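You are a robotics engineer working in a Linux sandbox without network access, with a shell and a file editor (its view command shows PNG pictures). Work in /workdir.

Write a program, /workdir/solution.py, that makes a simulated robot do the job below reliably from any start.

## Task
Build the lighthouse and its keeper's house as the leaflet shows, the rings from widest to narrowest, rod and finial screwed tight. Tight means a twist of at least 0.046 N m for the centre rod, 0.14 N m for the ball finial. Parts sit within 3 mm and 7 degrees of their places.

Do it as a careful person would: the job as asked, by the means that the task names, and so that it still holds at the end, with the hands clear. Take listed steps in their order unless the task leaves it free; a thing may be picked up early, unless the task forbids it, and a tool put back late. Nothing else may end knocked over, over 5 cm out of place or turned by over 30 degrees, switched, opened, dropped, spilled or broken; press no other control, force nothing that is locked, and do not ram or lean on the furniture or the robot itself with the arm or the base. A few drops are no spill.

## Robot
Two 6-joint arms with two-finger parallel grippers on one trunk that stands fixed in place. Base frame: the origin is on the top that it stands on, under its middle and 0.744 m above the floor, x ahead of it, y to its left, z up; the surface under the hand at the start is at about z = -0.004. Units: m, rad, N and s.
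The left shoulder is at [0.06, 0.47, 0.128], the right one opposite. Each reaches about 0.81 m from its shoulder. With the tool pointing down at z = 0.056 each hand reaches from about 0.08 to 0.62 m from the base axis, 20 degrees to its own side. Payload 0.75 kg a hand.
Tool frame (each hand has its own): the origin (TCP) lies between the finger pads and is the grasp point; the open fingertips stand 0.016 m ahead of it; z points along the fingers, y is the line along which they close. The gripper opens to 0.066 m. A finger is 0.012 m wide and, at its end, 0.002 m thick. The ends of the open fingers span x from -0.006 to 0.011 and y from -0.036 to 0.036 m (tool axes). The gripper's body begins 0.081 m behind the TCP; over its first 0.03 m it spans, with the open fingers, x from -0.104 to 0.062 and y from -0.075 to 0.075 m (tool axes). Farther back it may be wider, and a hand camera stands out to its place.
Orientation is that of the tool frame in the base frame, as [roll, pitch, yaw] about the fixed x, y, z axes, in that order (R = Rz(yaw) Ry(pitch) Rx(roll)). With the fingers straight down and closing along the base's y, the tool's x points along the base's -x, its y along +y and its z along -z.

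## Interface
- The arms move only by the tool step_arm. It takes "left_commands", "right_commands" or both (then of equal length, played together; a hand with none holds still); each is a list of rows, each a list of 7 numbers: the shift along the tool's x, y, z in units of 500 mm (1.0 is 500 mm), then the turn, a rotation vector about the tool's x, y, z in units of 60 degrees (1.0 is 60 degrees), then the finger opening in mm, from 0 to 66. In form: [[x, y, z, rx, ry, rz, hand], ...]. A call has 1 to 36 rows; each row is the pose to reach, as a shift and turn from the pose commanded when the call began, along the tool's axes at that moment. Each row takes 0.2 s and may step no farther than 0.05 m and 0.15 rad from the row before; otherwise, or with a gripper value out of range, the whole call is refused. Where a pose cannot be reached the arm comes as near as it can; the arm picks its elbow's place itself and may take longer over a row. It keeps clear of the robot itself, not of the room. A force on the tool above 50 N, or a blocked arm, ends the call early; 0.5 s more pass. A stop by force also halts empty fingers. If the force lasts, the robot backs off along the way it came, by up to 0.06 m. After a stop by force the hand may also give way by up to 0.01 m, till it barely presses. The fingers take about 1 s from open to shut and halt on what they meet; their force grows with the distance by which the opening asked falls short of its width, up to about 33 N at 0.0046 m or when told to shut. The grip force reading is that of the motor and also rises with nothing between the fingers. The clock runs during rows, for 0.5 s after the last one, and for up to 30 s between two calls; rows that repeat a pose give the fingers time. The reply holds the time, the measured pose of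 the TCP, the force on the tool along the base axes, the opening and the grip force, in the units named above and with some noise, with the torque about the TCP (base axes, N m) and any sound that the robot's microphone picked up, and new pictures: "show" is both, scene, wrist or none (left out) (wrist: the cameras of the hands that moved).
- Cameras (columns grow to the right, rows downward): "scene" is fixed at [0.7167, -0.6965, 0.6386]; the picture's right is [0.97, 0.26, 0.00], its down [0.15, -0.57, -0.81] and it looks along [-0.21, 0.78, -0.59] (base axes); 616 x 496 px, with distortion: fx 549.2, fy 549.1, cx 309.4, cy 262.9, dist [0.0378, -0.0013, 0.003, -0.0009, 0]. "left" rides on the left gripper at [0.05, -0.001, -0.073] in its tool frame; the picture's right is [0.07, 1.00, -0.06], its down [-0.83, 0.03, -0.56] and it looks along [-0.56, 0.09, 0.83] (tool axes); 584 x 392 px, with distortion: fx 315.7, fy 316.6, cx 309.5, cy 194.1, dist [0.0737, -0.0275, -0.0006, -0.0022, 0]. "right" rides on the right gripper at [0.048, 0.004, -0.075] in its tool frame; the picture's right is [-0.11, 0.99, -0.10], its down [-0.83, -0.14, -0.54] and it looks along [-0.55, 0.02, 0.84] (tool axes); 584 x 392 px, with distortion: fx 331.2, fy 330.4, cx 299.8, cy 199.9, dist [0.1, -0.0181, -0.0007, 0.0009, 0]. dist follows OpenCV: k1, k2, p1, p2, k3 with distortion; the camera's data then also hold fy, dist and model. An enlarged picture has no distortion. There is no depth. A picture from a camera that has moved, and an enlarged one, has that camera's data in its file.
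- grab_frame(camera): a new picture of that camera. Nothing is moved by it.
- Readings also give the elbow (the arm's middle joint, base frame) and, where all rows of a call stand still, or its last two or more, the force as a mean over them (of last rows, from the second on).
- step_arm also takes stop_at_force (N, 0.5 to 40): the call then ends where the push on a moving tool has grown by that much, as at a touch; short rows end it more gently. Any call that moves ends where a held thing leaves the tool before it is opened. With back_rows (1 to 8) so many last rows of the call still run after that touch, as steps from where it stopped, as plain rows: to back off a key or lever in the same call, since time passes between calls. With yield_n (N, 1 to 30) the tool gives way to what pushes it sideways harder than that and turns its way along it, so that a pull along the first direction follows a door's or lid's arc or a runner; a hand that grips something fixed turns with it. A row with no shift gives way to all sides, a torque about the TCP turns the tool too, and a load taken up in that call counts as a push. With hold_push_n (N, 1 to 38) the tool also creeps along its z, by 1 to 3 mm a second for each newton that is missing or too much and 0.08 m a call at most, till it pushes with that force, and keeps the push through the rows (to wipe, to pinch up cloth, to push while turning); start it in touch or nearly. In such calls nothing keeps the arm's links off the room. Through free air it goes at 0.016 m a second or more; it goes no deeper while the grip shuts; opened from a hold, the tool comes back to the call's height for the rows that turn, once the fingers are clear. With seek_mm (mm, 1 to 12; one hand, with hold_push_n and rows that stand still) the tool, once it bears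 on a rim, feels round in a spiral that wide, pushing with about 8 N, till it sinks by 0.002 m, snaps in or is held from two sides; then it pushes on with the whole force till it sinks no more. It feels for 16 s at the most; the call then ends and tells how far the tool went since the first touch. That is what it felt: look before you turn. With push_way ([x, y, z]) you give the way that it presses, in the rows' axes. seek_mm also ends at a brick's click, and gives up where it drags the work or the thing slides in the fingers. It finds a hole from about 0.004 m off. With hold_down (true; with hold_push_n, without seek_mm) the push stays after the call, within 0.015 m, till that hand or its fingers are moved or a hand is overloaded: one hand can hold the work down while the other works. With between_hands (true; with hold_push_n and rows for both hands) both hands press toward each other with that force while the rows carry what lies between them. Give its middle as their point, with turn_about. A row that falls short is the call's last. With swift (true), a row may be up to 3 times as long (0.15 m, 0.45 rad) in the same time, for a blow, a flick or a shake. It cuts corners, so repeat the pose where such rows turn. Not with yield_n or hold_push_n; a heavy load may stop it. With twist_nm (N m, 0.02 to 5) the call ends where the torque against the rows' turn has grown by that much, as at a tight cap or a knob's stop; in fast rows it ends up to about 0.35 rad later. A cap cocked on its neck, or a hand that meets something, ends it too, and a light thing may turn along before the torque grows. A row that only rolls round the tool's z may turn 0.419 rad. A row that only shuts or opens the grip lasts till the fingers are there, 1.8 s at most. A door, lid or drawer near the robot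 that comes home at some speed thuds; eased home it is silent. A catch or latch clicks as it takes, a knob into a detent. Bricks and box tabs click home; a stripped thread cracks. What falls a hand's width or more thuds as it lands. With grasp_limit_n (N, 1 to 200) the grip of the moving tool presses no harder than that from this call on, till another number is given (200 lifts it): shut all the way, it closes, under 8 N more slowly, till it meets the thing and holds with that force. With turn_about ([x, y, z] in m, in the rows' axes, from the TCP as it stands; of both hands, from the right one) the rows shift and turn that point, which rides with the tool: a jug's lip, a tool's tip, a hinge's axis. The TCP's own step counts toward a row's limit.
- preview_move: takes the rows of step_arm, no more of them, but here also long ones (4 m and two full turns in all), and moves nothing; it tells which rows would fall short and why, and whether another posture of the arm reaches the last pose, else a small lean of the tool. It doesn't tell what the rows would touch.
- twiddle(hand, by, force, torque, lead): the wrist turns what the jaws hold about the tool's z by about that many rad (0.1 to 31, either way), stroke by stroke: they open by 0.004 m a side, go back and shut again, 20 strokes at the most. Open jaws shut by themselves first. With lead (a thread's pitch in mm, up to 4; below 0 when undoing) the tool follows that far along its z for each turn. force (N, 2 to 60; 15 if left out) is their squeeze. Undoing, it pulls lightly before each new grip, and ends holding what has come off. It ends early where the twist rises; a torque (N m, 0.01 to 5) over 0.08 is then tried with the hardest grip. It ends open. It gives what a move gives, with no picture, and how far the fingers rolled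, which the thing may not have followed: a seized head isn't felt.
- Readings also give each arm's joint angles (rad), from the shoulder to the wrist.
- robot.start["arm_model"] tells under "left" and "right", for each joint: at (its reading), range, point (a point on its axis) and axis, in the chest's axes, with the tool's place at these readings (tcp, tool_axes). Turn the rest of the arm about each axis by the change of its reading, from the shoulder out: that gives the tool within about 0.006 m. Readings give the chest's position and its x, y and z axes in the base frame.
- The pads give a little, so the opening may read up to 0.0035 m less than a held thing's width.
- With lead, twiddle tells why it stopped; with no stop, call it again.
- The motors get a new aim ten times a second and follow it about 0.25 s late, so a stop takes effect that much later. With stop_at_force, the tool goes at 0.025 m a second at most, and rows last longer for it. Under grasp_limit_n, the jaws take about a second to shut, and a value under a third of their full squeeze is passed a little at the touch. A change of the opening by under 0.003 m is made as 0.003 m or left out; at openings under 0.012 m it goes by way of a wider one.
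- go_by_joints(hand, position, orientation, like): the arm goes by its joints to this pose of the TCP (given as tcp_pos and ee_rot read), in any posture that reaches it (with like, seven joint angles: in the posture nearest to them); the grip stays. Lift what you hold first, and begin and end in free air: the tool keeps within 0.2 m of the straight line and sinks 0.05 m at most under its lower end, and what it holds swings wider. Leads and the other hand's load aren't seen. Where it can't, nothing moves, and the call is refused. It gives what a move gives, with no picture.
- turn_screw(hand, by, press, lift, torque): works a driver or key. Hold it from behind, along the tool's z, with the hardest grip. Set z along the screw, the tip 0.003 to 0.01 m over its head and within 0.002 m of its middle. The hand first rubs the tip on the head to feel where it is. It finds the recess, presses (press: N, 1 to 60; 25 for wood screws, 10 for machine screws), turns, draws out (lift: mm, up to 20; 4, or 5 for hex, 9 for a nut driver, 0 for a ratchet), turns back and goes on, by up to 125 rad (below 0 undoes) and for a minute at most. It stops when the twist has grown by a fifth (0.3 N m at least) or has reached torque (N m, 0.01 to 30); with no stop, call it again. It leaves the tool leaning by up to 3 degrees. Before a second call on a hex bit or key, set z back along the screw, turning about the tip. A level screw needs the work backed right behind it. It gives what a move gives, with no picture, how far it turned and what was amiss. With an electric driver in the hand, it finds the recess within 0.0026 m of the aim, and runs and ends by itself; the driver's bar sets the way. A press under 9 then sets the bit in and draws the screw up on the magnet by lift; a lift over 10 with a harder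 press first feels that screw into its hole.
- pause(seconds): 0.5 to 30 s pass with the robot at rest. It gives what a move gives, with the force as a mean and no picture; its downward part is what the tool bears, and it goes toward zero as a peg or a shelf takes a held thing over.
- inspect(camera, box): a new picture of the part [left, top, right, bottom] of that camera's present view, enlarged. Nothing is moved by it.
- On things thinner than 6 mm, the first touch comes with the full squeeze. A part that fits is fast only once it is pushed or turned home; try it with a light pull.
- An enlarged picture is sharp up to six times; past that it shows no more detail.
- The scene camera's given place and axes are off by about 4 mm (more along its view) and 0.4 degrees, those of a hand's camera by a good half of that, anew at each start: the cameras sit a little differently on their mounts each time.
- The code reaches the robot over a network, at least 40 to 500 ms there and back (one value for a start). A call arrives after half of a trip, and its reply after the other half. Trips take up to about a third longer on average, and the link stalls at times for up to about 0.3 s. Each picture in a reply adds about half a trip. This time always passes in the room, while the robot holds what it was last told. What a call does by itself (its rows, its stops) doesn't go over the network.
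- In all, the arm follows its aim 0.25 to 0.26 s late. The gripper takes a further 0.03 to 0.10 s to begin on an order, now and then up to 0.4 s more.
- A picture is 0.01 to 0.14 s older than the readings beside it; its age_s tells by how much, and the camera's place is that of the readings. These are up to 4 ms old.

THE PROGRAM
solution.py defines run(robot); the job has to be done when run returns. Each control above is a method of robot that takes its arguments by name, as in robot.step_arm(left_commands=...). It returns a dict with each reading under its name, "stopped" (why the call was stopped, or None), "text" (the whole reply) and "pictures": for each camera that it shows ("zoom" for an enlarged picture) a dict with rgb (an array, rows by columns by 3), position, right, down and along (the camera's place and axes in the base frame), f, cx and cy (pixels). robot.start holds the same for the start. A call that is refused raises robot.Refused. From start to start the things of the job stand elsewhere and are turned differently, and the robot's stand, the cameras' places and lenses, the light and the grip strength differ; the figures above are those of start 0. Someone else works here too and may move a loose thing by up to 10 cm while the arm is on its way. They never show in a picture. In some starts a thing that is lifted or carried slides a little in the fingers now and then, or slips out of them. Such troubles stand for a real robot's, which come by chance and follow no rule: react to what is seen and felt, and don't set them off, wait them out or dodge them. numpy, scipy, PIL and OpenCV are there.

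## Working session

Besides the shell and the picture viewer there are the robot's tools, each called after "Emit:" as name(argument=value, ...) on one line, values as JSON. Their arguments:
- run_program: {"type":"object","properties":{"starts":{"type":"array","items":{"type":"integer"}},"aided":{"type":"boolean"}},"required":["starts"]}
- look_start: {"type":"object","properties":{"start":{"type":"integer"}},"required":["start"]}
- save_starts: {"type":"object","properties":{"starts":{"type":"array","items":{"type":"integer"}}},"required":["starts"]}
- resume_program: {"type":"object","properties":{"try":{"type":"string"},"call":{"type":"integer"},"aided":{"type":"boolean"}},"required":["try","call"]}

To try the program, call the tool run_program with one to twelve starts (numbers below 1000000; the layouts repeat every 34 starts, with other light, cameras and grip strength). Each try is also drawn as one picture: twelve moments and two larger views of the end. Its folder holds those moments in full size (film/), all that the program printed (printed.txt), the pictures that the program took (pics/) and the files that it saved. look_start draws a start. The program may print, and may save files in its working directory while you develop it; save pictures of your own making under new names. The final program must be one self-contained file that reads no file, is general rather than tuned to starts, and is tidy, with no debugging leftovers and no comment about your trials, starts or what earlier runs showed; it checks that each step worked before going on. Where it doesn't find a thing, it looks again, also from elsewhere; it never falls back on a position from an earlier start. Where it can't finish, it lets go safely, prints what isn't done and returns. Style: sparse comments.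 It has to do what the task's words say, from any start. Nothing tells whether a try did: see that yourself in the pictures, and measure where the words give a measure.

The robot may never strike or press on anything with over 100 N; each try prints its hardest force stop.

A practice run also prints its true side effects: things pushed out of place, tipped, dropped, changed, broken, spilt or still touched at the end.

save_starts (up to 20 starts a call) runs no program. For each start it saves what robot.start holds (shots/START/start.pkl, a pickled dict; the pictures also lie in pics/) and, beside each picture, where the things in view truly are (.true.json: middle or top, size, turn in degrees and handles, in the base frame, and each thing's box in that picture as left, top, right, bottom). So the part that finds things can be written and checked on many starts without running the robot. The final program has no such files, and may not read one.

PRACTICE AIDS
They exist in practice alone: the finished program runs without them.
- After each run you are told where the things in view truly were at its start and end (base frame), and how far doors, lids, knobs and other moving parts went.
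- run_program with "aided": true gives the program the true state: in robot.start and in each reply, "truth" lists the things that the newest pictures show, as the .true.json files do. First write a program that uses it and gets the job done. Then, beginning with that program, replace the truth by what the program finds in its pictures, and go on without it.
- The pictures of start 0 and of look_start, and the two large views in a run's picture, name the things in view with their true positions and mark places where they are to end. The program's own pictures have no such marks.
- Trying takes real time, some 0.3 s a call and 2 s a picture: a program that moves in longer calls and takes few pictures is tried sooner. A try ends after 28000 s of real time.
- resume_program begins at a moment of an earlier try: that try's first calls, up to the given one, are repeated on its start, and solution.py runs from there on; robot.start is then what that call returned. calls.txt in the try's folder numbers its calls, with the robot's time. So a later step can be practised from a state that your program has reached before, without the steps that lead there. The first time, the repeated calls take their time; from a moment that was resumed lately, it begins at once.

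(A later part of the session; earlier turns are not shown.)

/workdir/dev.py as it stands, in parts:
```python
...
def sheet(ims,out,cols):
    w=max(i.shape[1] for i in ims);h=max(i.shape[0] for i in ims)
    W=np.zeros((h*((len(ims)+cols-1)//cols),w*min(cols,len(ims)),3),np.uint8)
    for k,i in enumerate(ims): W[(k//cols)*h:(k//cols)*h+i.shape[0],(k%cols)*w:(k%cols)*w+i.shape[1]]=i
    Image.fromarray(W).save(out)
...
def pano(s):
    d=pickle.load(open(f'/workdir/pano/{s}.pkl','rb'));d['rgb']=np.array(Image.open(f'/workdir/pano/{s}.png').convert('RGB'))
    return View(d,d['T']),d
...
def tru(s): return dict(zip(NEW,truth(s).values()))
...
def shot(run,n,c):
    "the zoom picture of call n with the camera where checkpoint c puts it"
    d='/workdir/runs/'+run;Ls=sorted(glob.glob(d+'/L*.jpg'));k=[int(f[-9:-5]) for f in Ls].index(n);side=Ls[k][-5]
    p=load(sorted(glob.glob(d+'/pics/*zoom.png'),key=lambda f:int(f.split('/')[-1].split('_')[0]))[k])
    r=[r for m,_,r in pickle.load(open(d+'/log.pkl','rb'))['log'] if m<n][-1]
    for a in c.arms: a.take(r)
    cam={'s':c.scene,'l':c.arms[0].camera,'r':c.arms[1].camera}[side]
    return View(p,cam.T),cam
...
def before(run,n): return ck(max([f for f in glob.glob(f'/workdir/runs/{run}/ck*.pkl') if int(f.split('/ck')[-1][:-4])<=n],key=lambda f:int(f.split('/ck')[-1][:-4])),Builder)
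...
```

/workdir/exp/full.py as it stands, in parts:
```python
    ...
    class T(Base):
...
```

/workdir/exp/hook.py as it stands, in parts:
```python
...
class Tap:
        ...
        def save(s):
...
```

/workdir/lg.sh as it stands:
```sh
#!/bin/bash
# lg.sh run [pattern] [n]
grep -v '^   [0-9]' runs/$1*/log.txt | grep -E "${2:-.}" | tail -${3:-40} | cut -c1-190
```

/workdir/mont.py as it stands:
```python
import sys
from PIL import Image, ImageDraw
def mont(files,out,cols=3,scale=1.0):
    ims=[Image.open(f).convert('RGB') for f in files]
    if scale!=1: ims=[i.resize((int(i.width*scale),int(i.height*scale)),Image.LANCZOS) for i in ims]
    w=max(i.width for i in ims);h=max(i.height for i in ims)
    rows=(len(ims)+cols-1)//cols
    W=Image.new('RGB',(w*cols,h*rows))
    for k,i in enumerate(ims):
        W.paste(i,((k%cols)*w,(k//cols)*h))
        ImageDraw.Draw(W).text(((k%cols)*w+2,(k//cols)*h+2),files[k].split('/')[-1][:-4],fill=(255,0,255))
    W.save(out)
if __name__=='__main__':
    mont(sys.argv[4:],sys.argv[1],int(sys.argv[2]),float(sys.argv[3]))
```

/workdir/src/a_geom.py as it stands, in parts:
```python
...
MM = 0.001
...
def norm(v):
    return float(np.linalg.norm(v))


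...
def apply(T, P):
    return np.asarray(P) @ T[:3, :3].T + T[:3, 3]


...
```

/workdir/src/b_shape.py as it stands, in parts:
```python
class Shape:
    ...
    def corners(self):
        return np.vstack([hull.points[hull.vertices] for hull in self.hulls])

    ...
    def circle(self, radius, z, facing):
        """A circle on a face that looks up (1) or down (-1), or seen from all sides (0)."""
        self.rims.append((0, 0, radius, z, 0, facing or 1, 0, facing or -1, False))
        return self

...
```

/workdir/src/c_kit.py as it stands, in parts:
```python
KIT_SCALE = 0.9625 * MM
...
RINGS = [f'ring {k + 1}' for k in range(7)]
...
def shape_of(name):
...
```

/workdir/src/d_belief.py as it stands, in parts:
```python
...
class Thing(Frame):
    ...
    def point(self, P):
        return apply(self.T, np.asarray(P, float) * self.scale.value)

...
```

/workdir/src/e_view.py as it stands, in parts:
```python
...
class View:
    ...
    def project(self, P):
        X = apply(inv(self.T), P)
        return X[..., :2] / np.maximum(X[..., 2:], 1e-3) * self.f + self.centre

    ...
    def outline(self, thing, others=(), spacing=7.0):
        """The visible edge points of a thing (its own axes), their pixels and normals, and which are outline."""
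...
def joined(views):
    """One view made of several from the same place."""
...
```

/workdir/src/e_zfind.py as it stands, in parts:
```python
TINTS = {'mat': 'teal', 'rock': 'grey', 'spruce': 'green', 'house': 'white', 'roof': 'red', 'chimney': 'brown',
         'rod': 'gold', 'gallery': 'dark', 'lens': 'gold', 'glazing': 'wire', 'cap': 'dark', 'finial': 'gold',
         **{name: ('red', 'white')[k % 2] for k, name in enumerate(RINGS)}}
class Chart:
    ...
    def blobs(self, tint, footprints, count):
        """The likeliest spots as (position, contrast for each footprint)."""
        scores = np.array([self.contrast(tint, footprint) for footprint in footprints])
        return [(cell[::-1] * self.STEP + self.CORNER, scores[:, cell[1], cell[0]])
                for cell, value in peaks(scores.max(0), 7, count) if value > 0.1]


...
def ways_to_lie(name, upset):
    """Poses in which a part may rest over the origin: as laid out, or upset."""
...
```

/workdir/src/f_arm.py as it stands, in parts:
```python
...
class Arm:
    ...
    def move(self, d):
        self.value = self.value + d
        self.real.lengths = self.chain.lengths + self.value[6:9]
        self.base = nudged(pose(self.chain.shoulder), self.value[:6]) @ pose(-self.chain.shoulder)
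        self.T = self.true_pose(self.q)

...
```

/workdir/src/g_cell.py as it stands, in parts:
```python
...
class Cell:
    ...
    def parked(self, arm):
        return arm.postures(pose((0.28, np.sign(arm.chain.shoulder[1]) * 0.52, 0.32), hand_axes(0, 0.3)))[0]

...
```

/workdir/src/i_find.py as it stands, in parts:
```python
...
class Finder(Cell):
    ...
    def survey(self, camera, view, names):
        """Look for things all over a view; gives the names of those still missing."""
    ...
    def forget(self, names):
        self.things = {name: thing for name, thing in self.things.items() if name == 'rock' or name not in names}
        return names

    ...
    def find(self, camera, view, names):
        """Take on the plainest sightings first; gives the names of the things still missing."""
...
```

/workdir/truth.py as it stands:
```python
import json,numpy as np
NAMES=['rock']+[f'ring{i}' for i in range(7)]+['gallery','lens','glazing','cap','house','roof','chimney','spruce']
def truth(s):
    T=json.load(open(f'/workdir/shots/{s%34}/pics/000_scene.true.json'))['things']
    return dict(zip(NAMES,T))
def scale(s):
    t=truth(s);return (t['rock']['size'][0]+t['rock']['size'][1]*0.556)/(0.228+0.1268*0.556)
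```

```bash
cd /workdir && ./lg.sh 031_start158 '^#' 300 | grep -v 'survey' | sed -n '1,8p;22,60p' | cut -c1-130; cat src/e_zfind.py; cat > t19.py <<'E'
from dev import *
v,d=pano(158)
im=v.rgb.copy()
for p in ((0.387,0.393,0.003),(0.387-0.125,0.393-0.56,0.003)):
    u=v.project(np.array(p));cv2.circle(im,(int(u[0]),int(u[1])),40,(255,0,255),2)
Image.fromarray(im).resize((im.shape[1]*2//3,im.shape[0]*2//3)).save('v/m.png')
E
./py t19.py
```

```text
#4 t6 r6 STEP spruce
#73 t127 r187 pick right lean 30 cost 0.7
#81 t148 r208 width 30.2/31.5 sq 23 [-1.  -0.  -1.2  0.   0.1 -0.3]
#121 t186 r287 let go drop 0
#126 t191 r294 DONE spruce [-0.  0.  0.] rock [460.2 -49.9] 71.1
#126 t191 r294 STEP house
#126 t191 r297 pick left lean 30 cost 0.6
#137 t215 r323 width 40.5/41.7 sq 33 [ 0.5 -0.1  0.3  0.1  0.1 -0.1]
#335 t472 r721 SETBACK lost sight of the chimney < step examine examine
#337 t480 r727 STEP chimney
#394 t558 r862 examined chimney tilt 90 -> 86
#394 t558 r868 pick right lean 82 cost 1.2
#401 t578 r889 SETBACK lost sight of the chimney < step take take
#403 t584 r896 STEP chimney
#460 t665 r1035 SETBACK lost sight of the chimney < step examine examine
#462 t672 r1041 STEP chimney
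#519 t746 r1168 examined chimney tilt 91 -> 2
#519 t746 r1169 pick right lean 42 cost 1.0
#524 t760 r1184 SETBACK no room to take the chimney < step take take
#526 t766 r1190 STEP chimney
#530 t778 r1206 SETBACK lost sight of the chimney < step examine examine
#532 t787 r1215 STEP chimney
#589 t861 r1346 examined chimney tilt 91 -> 2
#589 t861 r1349 pick right lean 30 cost 1.1
#600 t884 r1383 SETBACK lost sight of the chimney < step take take
#603 t891 r1395 STEP chimney
#677 t999 r1585 SETBACK lost sight of the chimney < step examine examine
#679 t1008 r1592 STEP chimney
#786 t1148 r1839 SETBACK lost sight of the chimney < step locate
#788 t1155 r1845 STEP chimney
#895 t1296 r2085 SETBACK lost sight of the chimney < step locate
#897 t1302 r2090 STEP chimney
#1004 t1440 r2344 SETBACK lost sight of the chimney < step locate
#1006 t1446 r2350 STEP chimney
#1113 t1593 r2568 SETBACK lost sight of the chimney < step locate
#1118 t1607 r2579 FINISHED ['chimney', 'rod', 'ring 1', 'ring 2', 'ring 3', 'ring 4', 'ring 5', 'ring 6', 'ring 7', 'gallery', 'le


TINTS = {'mat': 'teal', 'rock': 'grey', 'spruce': 'green', 'house': 'white', 'roof': 'red', 'chimney': 'brown',
         'rod': 'gold', 'gallery': 'dark', 'lens': 'gold', 'glazing': 'wire', 'cap': 'dark', 'finial': 'gold',
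         **{name: ('red', 'white')[k % 2] for k, name in enumerate(RINGS)}}


class Chart:
    """A view redrawn as a map of the table, with a layer for each of the kit's colours."""
    STEP, CORNER, SIZE = 2.5 * MM, np.array([0.05, -0.75]), (340, 600)

    def __init__(self, view, level, screens, wanted):
        cells = np.indices(self.SIZE).transpose(1, 2, 0) * self.STEP + self.CORNER
        cells = np.dstack([cells, np.full(self.SIZE, level)])
        uv = view.project(cells).clip(-9, 9999).astype(np.float32)
        free = np.ones(view.rgb.shape[:2], np.float32)
        for thing in screens:
            for hull in thing.shape.hulls:
                X = thing.point(hull.points)
                if ((X - view.T[:3, 3]) @ view.T[:3, 2] > 0.01).all():
                    cv2.fillConvexPoly(free, cv2.convexHull(view.project(X).astype(np.int32)), 0)
        self.seen = cv2.remap(free, uv, None, cv2.INTER_NEAREST) * wanted(cells.reshape(-1, 3)).reshape(self.SIZE)
        r, g, b = cv2.split(cv2.GaussianBlur(view.rgb.astype(np.float32), (0, 0), 0.7))
        most, least = np.maximum(np.maximum(r, g), b) + 20, np.minimum(np.minimum(r, g), b) + 20
        usual = (cv2.remap(most, uv, None, cv2.INTER_NEAREST) * self.seen).sum() / (self.seen.sum() + 1) + 1
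        pixels = view.f * self.STEP / (1.3 * (view.T[2, 3] - level))
        thin = np.ones((2 * int(0.7 * pixels) + 3,) * 2, np.uint8)
        teal = (3 * (np.minimum(g, b) - r) / most).clip(-0.3, 0.7)
        layers = {'red': (3 * (r - np.maximum(g, b) - np.maximum(g - b, 0) / 2) / most).clip(0.3, 1.3),
                  'brown': (3 * (r - np.maximum(g, b)) / most).clip(0.3, 1.3) + np.log(usual / most).clip(-0.3, 0),
                  'gold': (3 * (np.minimum(r, g) - b) / most).clip(0.6, 2),
                  'green': (4 * (g - np.maximum(r, b)) / most).clip(0, 1),
                  'teal': teal, 'grey': (2 * least / most).clip(1.4, 1.85) - 1.5 * teal,
                  'white': (1.5 * least / usual + 1.5 * least / most).clip(1.9, 3.3),
                  'dark': np.log(usual / most).clip(0, 1.3),
                  'wire': (6 * cv2.morphologyEx(np.log(most), cv2.MORPH_BLACKHAT, thin)).clip(0, 4)}
        self.layers = {tint: cv2.remap(cv2.blur(layer, (int(pixels) + 1,) * 2), uv, None, cv2.INTER_LINEAR) * self.seen
                       for tint, layer in layers.items()}

    def contrast(self, tint, footprint):
        """At each cell, by how much a footprint laid there has more of a colour than its surroundings."""
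        cells = footprint[:, ::-1] / self.STEP
        half = np.ceil(abs(cells).max(0)).astype(int) + 8
        inner = np.zeros(2 * half[::-1] + 1, np.float32)
        cv2.fillConvexPoly(inner, cv2.convexHull((cells + half).round().astype(np.int32)), 1)
        away = cv2.distanceTransform((inner == 0).astype(np.uint8), cv2.DIST_L2, 3)
        means, shares = [], []
        for kernel in (inner, ((away > 2) & (away < 7)).astype(np.float32)):
            total, share = (cv2.filter2D(layer, -1, kernel / kernel.sum(), borderType=cv2.BORDER_CONSTANT)
                            for layer in (self.layers[tint], self.seen))
            means.append(total / np.maximum(share, 0.05))
            shares.append(share)
        return (means[0] - means[1]) * np.minimum(1, 1.3 * shares[0]) * (shares[0] > 0.4) * (shares[1] > 0.2)

    def blobs(self, tint, footprints, count):
        """The likeliest spots as (position, contrast for each footprint)."""
        scores = np.array([self.contrast(tint, footprint) for footprint in footprints])
        return [(cell[::-1] * self.STEP + self.CORNER, scores[:, cell[1], cell[0]])
                for cell, value in peaks(scores.max(0), 7, count) if value > 0.1]


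def teal_only(view):
    """The view with the mat in pure teal, what stands on it in grey, and all else in red."""
    r, g, b = cv2.split(cv2.GaussianBlur(view.rgb.astype(np.float32), (0, 0), 0.8))
    teal = (np.minimum(g, b) - r) / (g + 20)
    mat = np.percentile(teal, 92)
    grey = (75 + 1500 * (teal - min(0.3 * mat, mat - 0.07))).clip(0, 150)
    patches = cv2.findContours((grey > 75).astype(np.uint8), cv2.RETR_EXTERNAL, cv2.CHAIN_APPROX_SIMPLE)[0]
    for patch in sorted(patches, key=cv2.contourArea)[-1:]:
        grey += cv2.fillConvexPoly(np.zeros_like(grey), cv2.convexHull(patch), 105)
    return View(dict(rgb=np.dstack([255 - grey, grey, grey]), f=view.f, cx=view.centre[0], cy=view.centre[1]), view.T)


def stud_seen(view, rod):
    """How plainly there are edges, but no brass, where the rod's stud should be; this tells its ends apart."""
    P, uv, normal, _ = view.outline(rod, spacing=3.0)
    stud = P[:, 2] > ROD_TOP + 3
    heights = np.add.outer([0, ROD_TOP], np.arange(5, 10))
    r, g, b = view.pixels(view.project(rod.point(heights[..., None] * EZ))).mean(1).T
    foot, head = (np.minimum(r, g) - b) / (g + 20)
    return float(view.edge_hits(uv[stud], normal[stud], 1)[1].max(1).mean()) if stud.any() and head < 0.6 * foot else 0


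def ways_to_lie(name, upset):
    """Poses in which a part may rest over the origin: as laid out, or upset."""
    shape = shape_of(name)
    if name == 'mat':
        turns = [rz(a) for a in np.arange(-30, 31, 2) * DEG]
    elif name == 'rod':
        turns = [rz(a) @ ry(90 * DEG) for a in np.arange(0, 360, 3) * DEG]
    elif name == 'rock':
        turns = [rz(a) for a in np.arange(0, 360, 6) * DEG]
    else:
        downs = [-EZ] if not upset else SIDES.get(name, [EX, EZ])
        turns = [rz(a) @ swing(unit(down), -EZ) for down in downs
                 for a in np.arange(0, 1 if name not in SQUARE and abs(down[2]) == 1 else 360, 15) * DEG]
    middle = (shape.corners.min(0) + shape.corners.max(0)) / 2
    lift = 10 if name == 'rod' and not upset else 0
    return [pose(KIT_SCALE * np.r_[-(R @ middle)[:2], lift - (shape.corners @ R[2]).min()], R) for R in turns]
```

View /workdir/v/m.png

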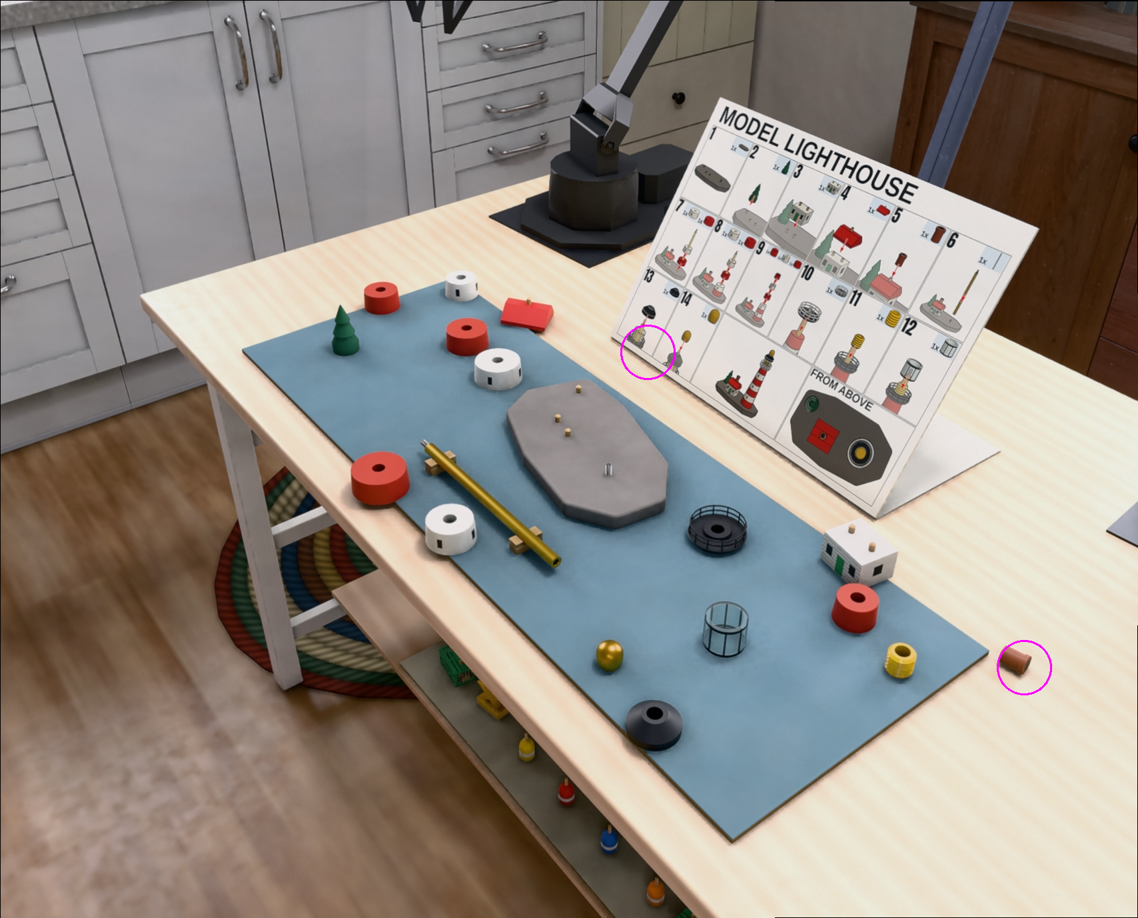

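```bash
cd /workdir && cat t14.py; cat t7.py; cat det.sh; sed -n 1,232p src/e_view.py
```

```text
from dev import *
import types
ALL=RINGS+['house','roof','chimney','spruce','rod','gallery','lens','glazing','cap','finial']
class F(Finder):
    def sightings(s,camera,view,chart,screens,name,upset,count):
        f=super().sightings(camera,view,chart,screens,name,upset,count)
        if name in sys.argv[2:]:
            seen=[]
            for x in sorted(f,key=lambda x:-x.rank):
                p=x.thing.T[:2,3]
                if all(norm(p-q)>.02 for q in seen) and len(seen)<4:
                    seen.append(p);print(name,upset,count,p.round(3),'rank %.2f merit %.2f n%d'%(x.rank,x.merit,x.count))
            tr=tru(int(sys.argv[1]))[name]['centre']
            fp=[apply(T, shape_of(name).corners * KIT_SCALE)[:, :2] for T in ways_to_lie(name,upset)]
            print('  blobs',[(k,round(float(c.max()),2)) for k,(p,c) in enumerate(chart.blobs(TINTS[name],fp if name=='rock' else fp[:1],60)) if norm(p-tr[:2])<.03])
        return f
s=int(sys.argv[1])
v,d=pano(s);c=F(types.SimpleNamespace(start=d['start']))
for a in c.arms: a.q=c.parked(a);a.move(0)
print(c.survey(c.scene,v,["rock"]+ALL))
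from dev import *
import types
ALL=RINGS+['house','roof','chimney','spruce','rod','gallery','lens','glazing','cap','finial']
class F(Finder):
    def sightings(s,*a):
        f=super().sightings(*a)
        if getattr(s,"ch",None) is not a[2]: s.ch=a[2];s.last=[]
        s.last+=f;return f
    def adopt(s,camera,view,fit):
        n=fit.thing.name
        riv=[f for f in s.last if f is not fit and (f.thing.name==n)!=(norm(f.thing.point(f.thing.shape.corners.mean(0))-fit.thing.point(fit.thing.shape.corners.mean(0)))<0.02)]
        r=max(riv,key=lambda f:f.rank,default=None)
        s.log[n]=f'{fit.rank:.2f} su{fit.surprise:4.1f} n{fit.count:3d}'+(f' | {r.thing.name} {r.rank:.2f} n{r.count} su{r.surprise:.1f}' if r else '')
        s.bad[n]=fit.merit<0.8 or (r and r.rank>fit.rank-0.1)
        return super().adopt(camera,view,fit)
for s in map(int,sys.argv[1:]):
    v,d=pano(s);c=F(types.SimpleNamespace(start=d['start']));c.log={};c.bad={}
    for a in c.arms: a.q=c.parked(a);a.move(0)
    t0=time.time();miss=c.survey(c.scene,v,["rock"]+ALL);print(s,'missing',miss,'t %.1f'%(time.time()-t0),'scale %.3f'%(c.scale.value/kscale(s)))
    tr=tru(s);e0=0
    for n,l in c.log.items():
        t=c.things[n];e=''
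        if n in tr: e=(t.point((t.shape.corners.min(0)+t.shape.corners.max(0))/2)-tr[n]['centre'])/MM
        if n=='rock': e0=e
        if c.bad[n] or n=='rock' or (n in tr and norm(e-e0)>9): print('  %-8s'%n,l,np.round(e) if n in tr else '','tilt %.0f'%(angle(t.T[:3,2],EZ)/DEG))
    v.T=c.scene.T
    Image.fromarray(draw(v,c.things.values())).save(f'v/p{s}.png')
#!/bin/bash
rm -f v/t7_*.txt; P=$(ls pano/*.png | sed 's/pano.//;s/.png//' | sort -n); N=$(( ($(echo $P | wc -w)+1)/2 )); echo $P | xargs -n $N -P2 sh -c 'OMP_NUM_THREADS=1 ./py t7.py "$@" > v/t7_$1.txt 2>&1' _
cat v/t7_*.txt | sed 's/  */ /g' | awk '/missing/{s=$1; n++; if($3!="[]")print; next} $NF>30||($1=="mat"&&$2<0.82)||($1=="rock"&&$2<0.8){print s,$0} END{print n}' | cut -c1-100


class Camera(Frame):
    def __init__(self, name, picture, value, parent=None):
        super().__init__(value, parent)
        self.name, self.size = name, np.array(np.shape(picture['rgb'])[1::-1])
        self.f, self.centre, self.dist = picture['f'], (picture['cx'], picture['cy']), picture.get('dist', (0, 0))

    def pixels(self, P, T=None):
        """Where points lie in the plain, distorted picture."""
        X = apply(inv(self.T if T is None else T), P)
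        xy = (X[:, :2] / np.maximum(X[:, 2:], 0.01)).clip(-1.3, 1.3)
        k1, k2 = self.dist[:2]
        r2 = (xy ** 2).sum(1, keepdims=True)
        return xy * (1 + k1 * r2 + k2 * r2 ** 2) * self.f + self.centre

    def sees(self, P, T=None, border=8):
        uv = self.pixels(P, T)
        return ((uv > border) & (uv < self.size - border)).all(1)

    def box_around(self, P, margin):
        uv = self.pixels(P).clip(0, self.size)
        half = self.size / 2 * np.clip(((np.ptp(uv, axis=0) + 2 * margin) / self.size).max(), 1 / 6, 1)
        middle = ((uv.min(0) + uv.max(0)) / 2).clip(half, self.size - half)
        return [int(round(v)) for v in (*(middle - half), *(middle + half))]


class View:
    """An undistorted picture with its camera's pose."""

    def __init__(self, picture, T):
        self.T = T
        self.f, self.centre = picture['f'], np.array([picture['cx'], picture['cy']])
        self.rgb = np.asarray(picture['rgb'], np.uint8)
        self.size = np.array(self.rgb.shape[1::-1])
        self.fields = {}

    def project(self, P):
        X = apply(inv(self.T), P)
        return X[..., :2] / np.maximum(X[..., 2:], 1e-3) * self.f + self.centre

    def ray(self, uv):
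        d = (np.asarray(uv, float) - self.centre) / self.f
        return np.concatenate([d, np.ones(d.shape[:-1] + (1,))], -1) @ self.T[:3, :3].T

    def on_level(self, uv, z):
        d = self.ray(uv)
        return self.T[:3, 3] + d * (z - self.T[2, 3]) / np.minimum(d[..., 2:], -1e-3)

    def inside(self, uv, border=0):
        return ((uv >= border) & (uv <= self.size - 1 - border)).all(-1)

    def pixels(self, uv):
        flat = np.asarray(uv, np.float32).reshape(len(uv), -1, 2)
        got = cv2.remap(self.rgb, flat[..., 0] - 0.5, flat[..., 1] - 0.5, cv2.INTER_LINEAR,
                        borderMode=cv2.BORDER_REPLICATE)
        return got.reshape(np.shape(uv)[:-1] + (3,)).astype(np.float32)

    def outline(self, thing, others=(), spacing=7.0):
        """The visible edge points of a thing (its own axes), their pixels and normals, and which are outline."""
        eye, scale = self.T[:3, 3], thing.scale.value
        depth = max(np.linalg.norm(thing.point(thing.shape.corners) - eye, axis=1).min(), 0.06)
        P, t, rim = thing.shape.edges(thing.local(eye), spacing * depth / self.f / scale)
        X = thing.point(P)
        uv = self.project(X)
        d = self.project(thing.point(P + 0.05 * t)) - uv
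        ahead = (X - eye) @ self.T[:3, 2]
        keep = self.inside(uv, 4) & (ahead > 0.02) & (np.linalg.norm(d, axis=1) * ahead > 0.01 * scale * self.f)
        if not thing.shape.clear:
            keep[keep] = ~thing.hides(eye, X[keep], -0.25)
        for other in others:
            if keep.any():
                keep[keep] = ~other.hides(eye, X[keep] + unit(eye - X[keep]) * 2.5 * MM, 0.7)
        return P[keep], uv[keep], unit(d[keep])[:, ::-1] * (1, -1), rim[keep]

    def in_front(self, thing, others, margin):
        """Those of the others that may hide some of the thing."""
        box_of = self.project(thing.point(thing.shape.corners))
        low, high = box_of.min(0) - margin, box_of.max(0) + margin
        spans = [(other, self.project(other.point(other.shape.corners))) for other in others]
        return [other for other, uv in spans if other.name != thing.name and not other.shape.clear
                and (uv.max(0) > low).all() and (uv.min(0) < high).all()]

    def edge_hits(self, uv, normal, reach):
        """For each point the offsets of the best colour edges along its normal, and their worth."""
        steps = np.arange(-reach - 6, reach + 7)
        side = normal[:, ::-1] * (1, -1)
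        line = uv[:, None] + steps[None, :, None] * normal[:, None]
        profile = sum(self.pixels(line + k * side[:, None]) for k in (-2, -1, 0, 1, 2)) / 5
        profile = np.sqrt(profile + 12) * 22
        slope = (2 * (profile[:, 3:-1] - profile[:, 1:-3]) + profile[:, 4:] - profile[:, :-4]) / 8
        g = np.linalg.norm(slope, axis=2)
        a, b, c = g[:, :-2], g[:, 1:-1], g[:, 2:]
        peak = np.where((b > a) & (b >= c) & self.inside(line[:, 3:-3], 2), b, 0)
        offset = steps[3:-3] + 0.5 * (a - c) / np.minimum(a - 2 * b + c, -1e-6)
        best = np.argsort(-peak, axis=1)[:, :5]
        strength = np.take_along_axis(peak, best, 1)
        offset, way = np.take_along_axis(offset, best, 1), unit(np.take_along_axis(slope[:, 1:-1], best[..., None], 1))
        # A sharpened picture has a weaker edge of the opposite sense on each side of a true one.
        halo = ((abs(offset[:, None] - offset[..., None]) < 4.5) & (way @ way.transpose(0, 2, 1) < -0.7)
                & (strength[:, None] > 1.7 * strength[..., None])).any(2)
        worth = strength ** 3 / (strength ** 3 + 7.0 ** 3) * (strength / (strength[:, :1] + 1e-6)) ** 0.7
        return offset.clip(-reach - 4, reach + 4), worth * np.where(halo, 0.25, 1)

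    def field(self, shrink):
        """Edge direction (as a doubled angle) and sureness at each pixel of the shrunken picture."""
        if shrink not in self.fields:
            small = cv2.resize(self.rgb, None, fx=1 / shrink, fy=1 / shrink, interpolation=cv2.INTER_AREA)
            small = cv2.GaussianBlur(np.sqrt(small.astype(np.float32) + 12) * 22, (0, 0), 0.6)
            gx, gy = (cv2.Sobel(small, cv2.CV_32F, k, 1 - k, scale=1 / 8) for k in (1, 0))
            xx, xy, yy = (gx * gx).sum(2), (gx * gy).sum(2), (gy * gy).sum(2)
            self.fields[shrink] = cv2.GaussianBlur(np.dstack([xx - yy, 2 * xy]) / (xx + yy + 50)[..., None],
                                                   (0, 0), 0.7)
        return self.fields[shrink]

    def match(self, uv, normal, reach, shrink):
        """How well an outline fits at each shift within reach, as a map with no shift in its middle."""
        field, n = self.field(shrink), int(np.ceil(reach / shrink))
        cell = np.floor(uv / shrink).astype(int)
        low, high = cell.min(0), cell.max(0)
        pattern = np.zeros((*(high - low + 1)[::-1], 2), np.float32)
        doubled = np.c_[normal[:, 0] ** 2 - normal[:, 1] ** 2, 2 * normal[:, 0] * normal[:, 1]]
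        np.add.at(pattern, tuple((cell - low).T[::-1]), doubled / len(uv))
        shift = np.float32([[1, 0, n - low[0]], [0, 1, n - low[1]]])
        window = cv2.warpAffine(field, shift, tuple(int(v) for v in high - low + 1 + 2 * n), flags=cv2.INTER_NEAREST)
        return cv2.matchTemplate(window, pattern, cv2.TM_CCORR)

    def best_shifts(self, uv, normal, reach, count):
        shrink = 2 if reach < 40 else 3
        score = self.match(uv, normal, reach, shrink)
        n = len(score) // 2
        grid = np.arange(-n, n + 1) / n
        score = score * (1 - 0.15 * (grid[:, None] ** 2 + grid ** 2))
        return [(cell - n) * shrink for cell, _ in peaks(score, 3, count)]


def joined(views):
    """One view made of several from the same place."""
    f = views[0].f
    low = np.min([-view.centre * f / view.f for view in views], axis=0)
    size = np.max([(view.size - view.centre) * f / view.f for view in views], axis=0) - low
    total = np.zeros((int(size[1]), int(size[0]), 4), np.float32)
    for view in views:
        k = f / view.f
        ramps = [np.minimum(np.arange(n), np.arange(n)[::-1]).clip(0, 12) for n in view.size]
        weight = np.outer(ramps[1], ramps[0]).astype(np.float32)[..., None]
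        shift = (0.5 - view.centre) * k - low - 0.5
        total += cv2.warpAffine(np.dstack([view.rgb * weight, weight]), np.c_[k * np.eye(2), shift], total.shape[1::-1])
    rgb = total[..., :3] / np.maximum(total[..., 3:], 1e-3)
    return View(dict(rgb=rgb.round(), f=f, cx=-low[0], cy=-low[1]), views[0].T)


def peaks(score, apart, count):
    """The highest local maxima as ((column, row), value)."""
    rows, columns = np.nonzero(score >= cv2.dilate(score, np.ones((2 * apart + 1,) * 2, np.uint8)))
    order = np.argsort(-score[rows, columns])[:count]
    return [(np.array([columns[k], rows[k]]), float(score[rows[k], columns[k]])) for k in order]


def camera_pose(picture):
    axes = np.column_stack([picture['right'], picture['down'], picture['along']])
    return pose(picture['position'], Rotation.from_matrix(axes).as_matrix())


class Fit:
    """A copy of a thing, moved till its edges lie on those of a picture; S is the covariance of its prior."""

    def __init__(self, view, thing, S, others, reaches, shift=(0, 0)):
        self.thing, self.prior, weights = thing.at(thing.T), thing.T, np.linalg.inv(S)
        self.share = self.count = self.surprise = 0.0
        middle = thing.point(thing.shape.corners.mean(0))
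        slopes = np.vstack([self.slopes(view, np.array([middle]), n[None]) for n in np.eye(2)])
        offset = S @ slopes.T @ np.linalg.solve(slopes @ S @ slopes.T + np.eye(2), shift)
        self.put(thing, offset)
        for reach in reaches:
            P, uv, normal, rim = view.outline(self.thing, others)
            if len(P) < 8:
                return
            hits, worth = view.edge_hits(uv, normal, reach)
            outward = np.sign(((uv - view.project(self.thing.point(P * (0, 0, 0.5) + (0, 0, 0.5 * P[:, 2].mean()))))
                               * normal).sum(1)) * rim
            for blur in np.geomspace(reach / 2, max(reach / 6, 0.9), 4):
                X = self.thing.point(P)
                pixel = (X - view.T[:3, 3]) @ view.T[:3, 2] / view.f
                miss = hits - ((view.project(X) - uv) * normal).sum(1)[:, None]
                like = worth * np.exp(-0.5 * (miss / blur) ** 2)
                total = like.sum(1)
                weight = total / (total + 0.15) / (0.2 + 0.6 * blur ** 2 + (0.15 * MM / pixel) ** 2)
                weight *= min(1, 80 / len(P))
                J = np.c_[self.slopes(view, X, normal), outward * (0.25 + 0.1 * MM / pixel)]
                H, b = J.T @ (J * weight[:, None]), J.T @ (weight * (like * miss).sum(1) / (total + 1e-9))
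                swell = H[:7, 7] / (H[7, 7] + 1)
                self.info = H[:7, :7] - np.outer(swell, H[:7, 7])
                offset = offset + np.linalg.solve(self.info + weights, b[:7] - swell * b[7] - weights @ offset)
                self.put(thing, offset)
        near = worth * (np.abs(miss) < 1.2 + 0.2 * MM / pixel[:, None])
        glare = ~rim & (view.pixels(uv).min(1) > 215)
        self.share, self.count = float(np.average(np.minimum(1, 1.5 * near.max(1)), weights=1 - 0.7 * glare)), len(P)
        self.surprise = float(offset @ weights @ offset)

    @property
    def merit(self):
        return self.share - 0.008 * self.surprise

    def put(self, thing, offset):
        self.thing.value = nudged(thing.T, offset)
        self.thing.scale.value = thing.scale.value * np.exp(offset[6])

    def slopes(self, view, X, normal):
        """How far each point moves along its normal in the picture, by the thing's nudge and growth."""
        pixel = (X - view.T[:3, 3]) @ view.T[:3, 2] / view.f
        slope = np.c_[normal, -(normal * (view.project(X) - view.centre)).sum(1) / view.f] / pixel[:, None]
        slope, arm = slope @ view.T[:3, :3].T, X - self.thing.T[:3, 3]
        turn, axis = cross(arm, slope), self.thing.T[:3, 2] * (not self.thing.shape.lines)
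        return np.c_[slope, turn - np.outer(turn @ axis, axis), (slope * arm).sum(1)]


def track(view, thing, S, others):
    """The best fit of a thing near where it is expected."""
    corners = thing.point(thing.shape.corners)
    middle = corners.mean(0)
    across = view.T[:3, :2].T @ carried(middle - thing.T[:3, 3])[:3]
    pixels = view.f / norm(middle - view.T[:3, 3])
    reach = min(3.5 * np.sqrt(np.linalg.eigvalsh(across @ S[:6, :6] @ across.T)[-1]) * pixels, 200)
    others = view.in_front(thing, others, reach)
    warp = 2 * np.sqrt(np.trace(S[3:, 3:])) * np.linalg.norm(corners - middle, axis=1).max() * pixels
    reaches = (16, 9, 5, 4) if warp > 12 else (9, 5, 4)
    fits = [Fit(view, thing, S, others, reaches)]
    _, uv, normal, _ = view.outline(thing, others, 5.0)
    if reach > 6 and len(uv) >= 8:
        fits += [Fit(view, thing, S, others, reaches, shift) for shift in view.best_shifts(uv, normal, reach, 2)]
    return max(fits, key=lambda fit: fit.merit)
```

```bash
cd /workdir && cat > t14.py <<'E'
from dev import *
import types
ALL=RINGS+['house','roof','chimney','spruce','rod','gallery','lens','glazing','cap','finial']
class F(Finder):
    def sightings(s,camera,view,chart,screens,name,upset,count):
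        f=super().sightings(camera,view,chart,screens,name,upset,count)
        if name in sys.argv[2:]:
            seen=[]
            for x in sorted(f,key=lambda x:-x.rank):
                p=x.thing.T[:2,3]
                if all(norm(p-q)>.02 for q in seen) and len(seen)<4:
                    seen.append(p);print(name,upset,count,p.round(3),'rank %.2f merit %.2f n%d'%(x.rank,x.merit,x.count))
            tr=tru(int(sys.argv[1])%34)[name]['centre'];print(tr)
            fp=[apply(T, shape_of(name).corners * KIT_SCALE)[:, :2] for T in ways_to_lie(name,upset)]
            print('  blobs',[(k,p,round(float(c.max()),2)) for k,(p,c) in enumerate(chart.blobs(TINTS[name],fp if name=='rock' else fp[:1],60)) if norm(p-tr[:2])<.05])
            Image.fromarray((chart.layers['brown']*150+40*chart.seen).clip(0,255).astype(np.uint8)).save('v/m.png')
        return f
s=int(sys.argv[1])
v,d=pano(s);c=F(types.SimpleNamespace(start=d['start']))
for a in c.arms: a.q=c.parked(a);a.move(0)
print(c.survey(c.scene,v,["rock"]+ALL))
for n,t in c.things.items(): print(n,(t.T[:3,3]/MM).round())
E
./py t14.py 158 chimney;  grep -c . runs/031_start158/log.txt; grep survey runs/031_start158/log.txt | head -12
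```

```text
chimney False 12 [ 0.33 -0.33] rank 0.45 merit 0.45 n43
chimney False 12 [ 0.73 -0.08] rank 0.43 merit 0.57 n41
chimney False 12 [ 0.43 -0.47] rank 0.38 merit 0.38 n38
chimney False 12 [0.41 0.4 ] rank 0.38 merit 0.38 n41
[0.392, 0.391, 0.005]
  blobs [(0, array([0.4, 0.4]), 0.97)]
chimney False 30 [ 0.75 -0.08] rank 0.42 merit 0.61 n41
chimney False 30 [0.41 0.4 ] rank 0.37 merit 0.37 n41
chimney False 30 [ 0.35 -0.25] rank 0.34 merit 0.34 n38
chimney False 30 [ 0.73 -0.21] rank 0.28 merit 0.45 n40
[0.392, 0.391, 0.005]
  blobs [(0, array([0.4, 0.4]), 1.02)]
chimney True 30 [0.39 0.39] rank 0.61 merit 0.63 n44
chimney True 30 [ 0.74 -0.1 ] rank 0.58 merit 0.77 n39
chimney True 30 [ 0.74 -0.06] rank 0.50 merit 0.67 n40
chimney True 30 [ 0.71 -0.12] rank 0.43 merit 0.54 n39
[0.392, 0.391, 0.005]
  blobs [(0, array([0.4, 0.4]), 0.93)]
[0.392, 0.391, 0.005]
  blobs []
[0.392, 0.391, 0.005]
  blobs []
['chimney']
mat [508. -49.  -4.]
rock [460. -49.   2.]
leaflet [292.  -3.  -4.]
rod [602.  65.  18.]
rests [602.  64.   3.]
ring 1 [ 645. -147.    2.]
ring 7 [448. 275.   2.]
lens [470. 335.   2.]
ring 3 [ 416. -304.    1.]
ring 5 [ 437. -450.    1.]
ring 4 [641. -39.   2.]
ring 2 [ 434. -224.    2.]
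spruce [ 528. -391.    2.]
gallery [457. 126.   2.]
cap [660. 244.   2.]
house [395. 238.   2.]
glazing [553. 220.   3.]
finial [639. 173.   3.]
ring 6 [ 345. -407.    2.]
roof [ 324. -304.    1.]
1156
#13 t6 r48 survey scene 18 missing ['chimney']
#18 t30 r68 survey left 1 missing ['chimney']
#23 t36 r77 survey left 1 missing ['chimney']
#29 t46 r89 survey right 1 missing ['chimney']
#34 t52 r97 survey right 1 missing ['chimney']
#40 t64 r114 survey left 1 missing ['chimney']
#45 t70 r123 survey left 1 missing ['chimney']
#51 t78 r133 survey right 1 missing ['chimney']
#56 t84 r142 survey right 1 missing []
#274 t377 r599 survey scene 1 missing ['chimney']
#279 t387 r610 survey left 1 missing ['chimney']
#284 t392 r620 survey left 1 missing ['chimney']
```

```bash
cd /workdir && cat > t19.py <<'E'
from dev import *
import types
ALL=RINGS+['house','roof','chimney','spruce','rod','gallery','lens','glazing','cap','finial']
ims=[]
class F(Finder):
    def sightings(s,camera,view,chart,screens,name,upset,count):
        f=super().sightings(camera,view,chart,screens,name,upset,count)
        if name=='chimney' and upset:
            for x in sorted(f,key=lambda x:-x.rank):
                if norm(x.thing.T[:2,3]-(.39,.39))<.04:
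                    print('rank %.2f share %.2f su %.1f'%(x.rank,x.share,x.surprise),x.thing.T[:3,2],x.thing.T[:3,3]/MM)
                    u=view.project(np.array([.39,.39,0])).astype(int)-45
                    im=cv2.resize(view.rgb[u[1]:u[1]+90,u[0]:u[0]+90],None,fx=4,fy=4,interpolation=cv2.INTER_CUBIC)
                    for p in view.outline(x.thing,[],2)[1]: cv2.circle(im,tuple(((p-u)*4).astype(int).tolist()),1,(0,255,0),-1)
                    ims.append(im)
        return f
v,d=pano(158);c=F(types.SimpleNamespace(start=d['start']))
for a in c.arms: a.q=c.parked(a);a.move(0)
print(c.survey(c.scene,v,["rock"]+ALL))
sheet(ims,'v/m.png',4)
E
./py t19.py; python3 mont.py v/m2.png 2 0.6 runs/031_start158/P0018.jpg runs/031_start158/P0023.jpg runs/031_start158/P0040.jpg runs/031_start158/P0045.jpg
```

```text
rank 0.61 share 0.67 su 5.0 [-0.22  0.97 -0.06] [393.63 384.87   3.58]
rank 0.56 share 0.64 su 7.6 [-0.21  0.98 -0.05] [393.53 384.67   3.65]
rank 0.43 share 0.47 su 2.7 [-0.5  -0.83 -0.25] [401.76 402.81   7.7 ]
rank 0.38 share 0.43 su 2.6 [-0.37 -0.93 -0.02] [398.8  403.33   4.22]
rank 0.35 share 0.38 su 0.9 [-0.33 -0.95 -0.02] [398.18 403.35   3.92]
['chimney']
```

View /workdir/v/m.png

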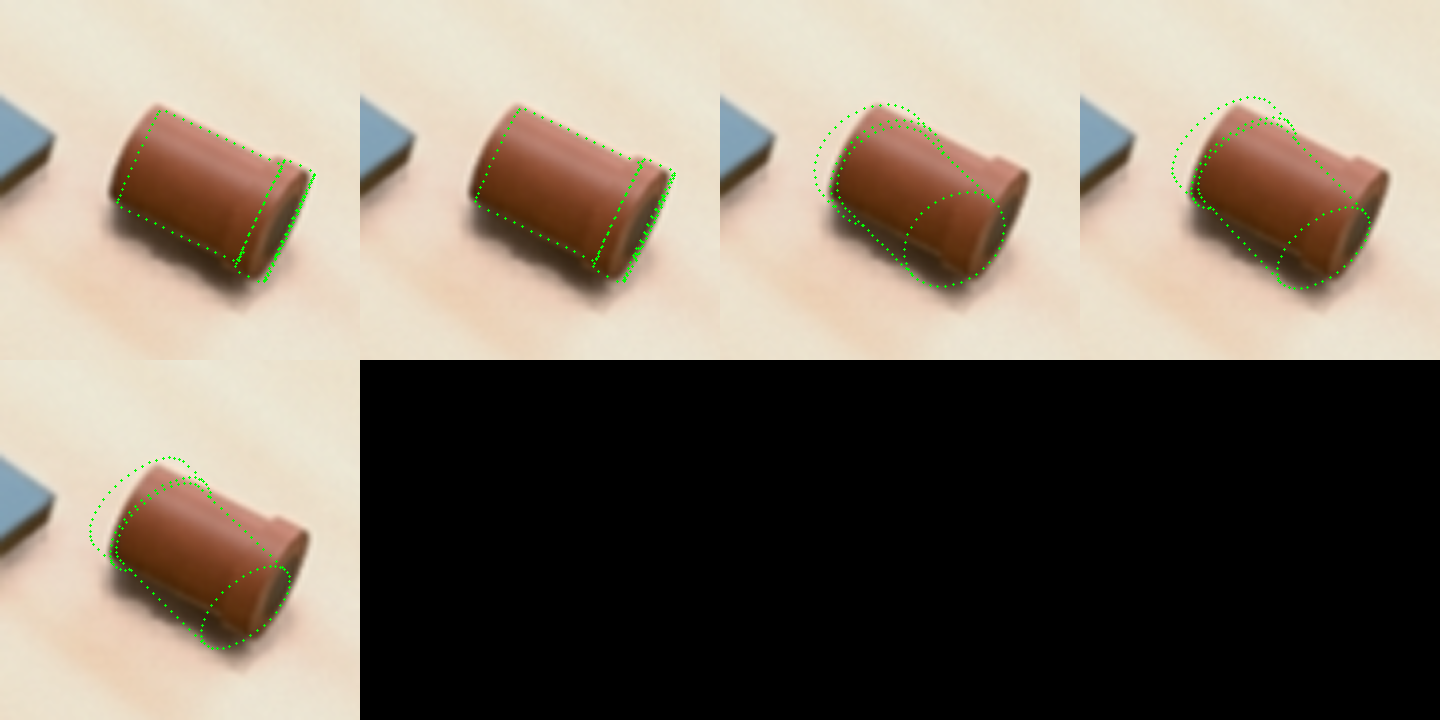

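View /workdir/v/m2.png

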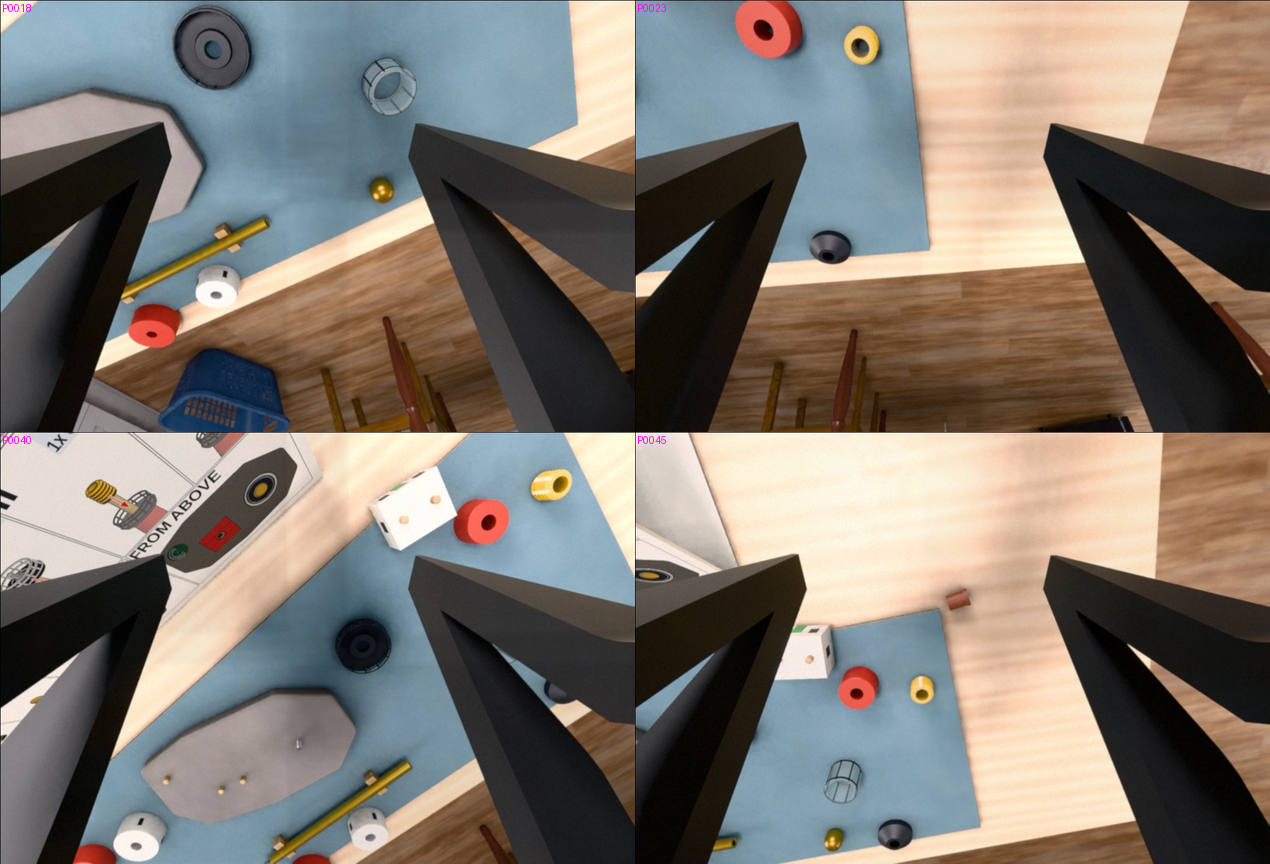

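```bash
cd /workdir && cat >> dev.py <<'E'
def repano(run,n,c):
    "the joined view that ends with call n"
    ks={int(f[-9:-5]) for f in glob.glob(f'/workdir/runs/{run}/L*.jpg')};ns=[n]
    while ns[0]-1 in ks: ns.insert(0,ns[0]-1)
    vs=[shot(run,k,c) for k in ns];cam=vs[0][1]
    for v,_ in vs: v.T=cam.T
    return joined([v for v,_ in vs]),cam
def chatty(c,names,ims=None):
    class F(type(c)):
        def sightings(s,camera,view,chart,screens,name,upset,count):
            f=super().sightings(camera,view,chart,screens,name,upset,count);seen=[]
            for x in sorted(f,key=lambda x:-x.rank) if name in names else []:
                p=x.thing.point(x.thing.shape.corners.mean(0))
                if all(norm(p-q)>.02 for q in seen) and len(seen)<3 and x.rank>.4:
                    seen.append(p);print('  ',name,upset,count,(p/MM).round(),'rank %.2f merit %.2f n%d'%(x.rank,x.merit,x.count),x.thing.T[:3,2])
                    if ims is not None:
                        u=(view.project(p).astype(int)-45).clip(0)
                        im=cv2.resize(view.rgb[u[1]:u[1]+90,u[0]:u[0]+90],None,fx=3,fy=3,interpolation=cv2.INTER_CUBIC)
                        for p in view.outline(x.thing,[],2)[1]: cv2.circle(im,tuple(((p-u)*3).astype(int).tolist()),1,(0,255,0),-1)
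                        ims.append(im)
            return f
    c.__class__=F;return c
E
cat > t19.py <<'E'
from dev import *
ims=[]
for n in (45,56,274,306):
    c=chatty(before('031_start158',max(n,130)),['chimney'],ims);c.forget(['chimney'])
    v,cam=repano('031_start158',n,c);t0=time.time()
    print(n,c.find(cam,v,['chimney']),time.time()-t0)
sheet(ims,'v/m.png',5)
E
./py t19.py
```

```text
   chimney False 12 [385. 391.  15.] rank 0.46 merit 0.46 n33 [-0.21  0.09  0.97]
   chimney False 30 [385. 391.  15.] rank 0.46 merit 0.46 n33 [-0.21  0.09  0.97]
   chimney True 30 [402. 381.   8.] rank 0.61 merit 0.63 n51 [-0.03 -1.    0.01]
   chimney True 30 [452. 290.  11.] rank 0.48 merit 0.77 n21 [ 0.52  0.85 -0.03]
45 ['chimney'] 1.297961711883545
   chimney False 30 [ 270. -165.   12.] rank 0.45 merit 0.58 n36 [ 0.02 -0.04  1.  ]
   chimney True 30 [ 274. -165.    6.] rank 0.64 merit 0.84 n39 [ 0.99 -0.11  0.  ]
   chimney True 30 [ 276. -101.    4.] rank 0.54 merit 0.71 n36 [ 0.99 -0.09 -0.1 ]
   chimney True 30 [ 430. -285.   12.] rank 0.43 merit 0.72 n23 [ 0.75  0.67 -0.02]
56 [] 1.554795265197754
   chimney True 30 [741. -98.   6.] rank 0.63 merit 0.82 n39 [ 0.02 -0.01 -1.  ]
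   chimney True 30 [389. 396.   6.] rank 0.61 merit 0.63 n44 [-0.22  0.97 -0.05]
   chimney True 30 [722. -63.   7.] rank 0.46 merit 0.58 n41 [ 0.17  0.99 -0.  ]
274 ['chimney'] 3.067420482635498
   chimney True 30 [397. 366.  10.] rank 0.47 merit 0.49 n31 [ 0.19 -0.1  -0.98]
306 ['chimney'] 1.1440818309783936
```

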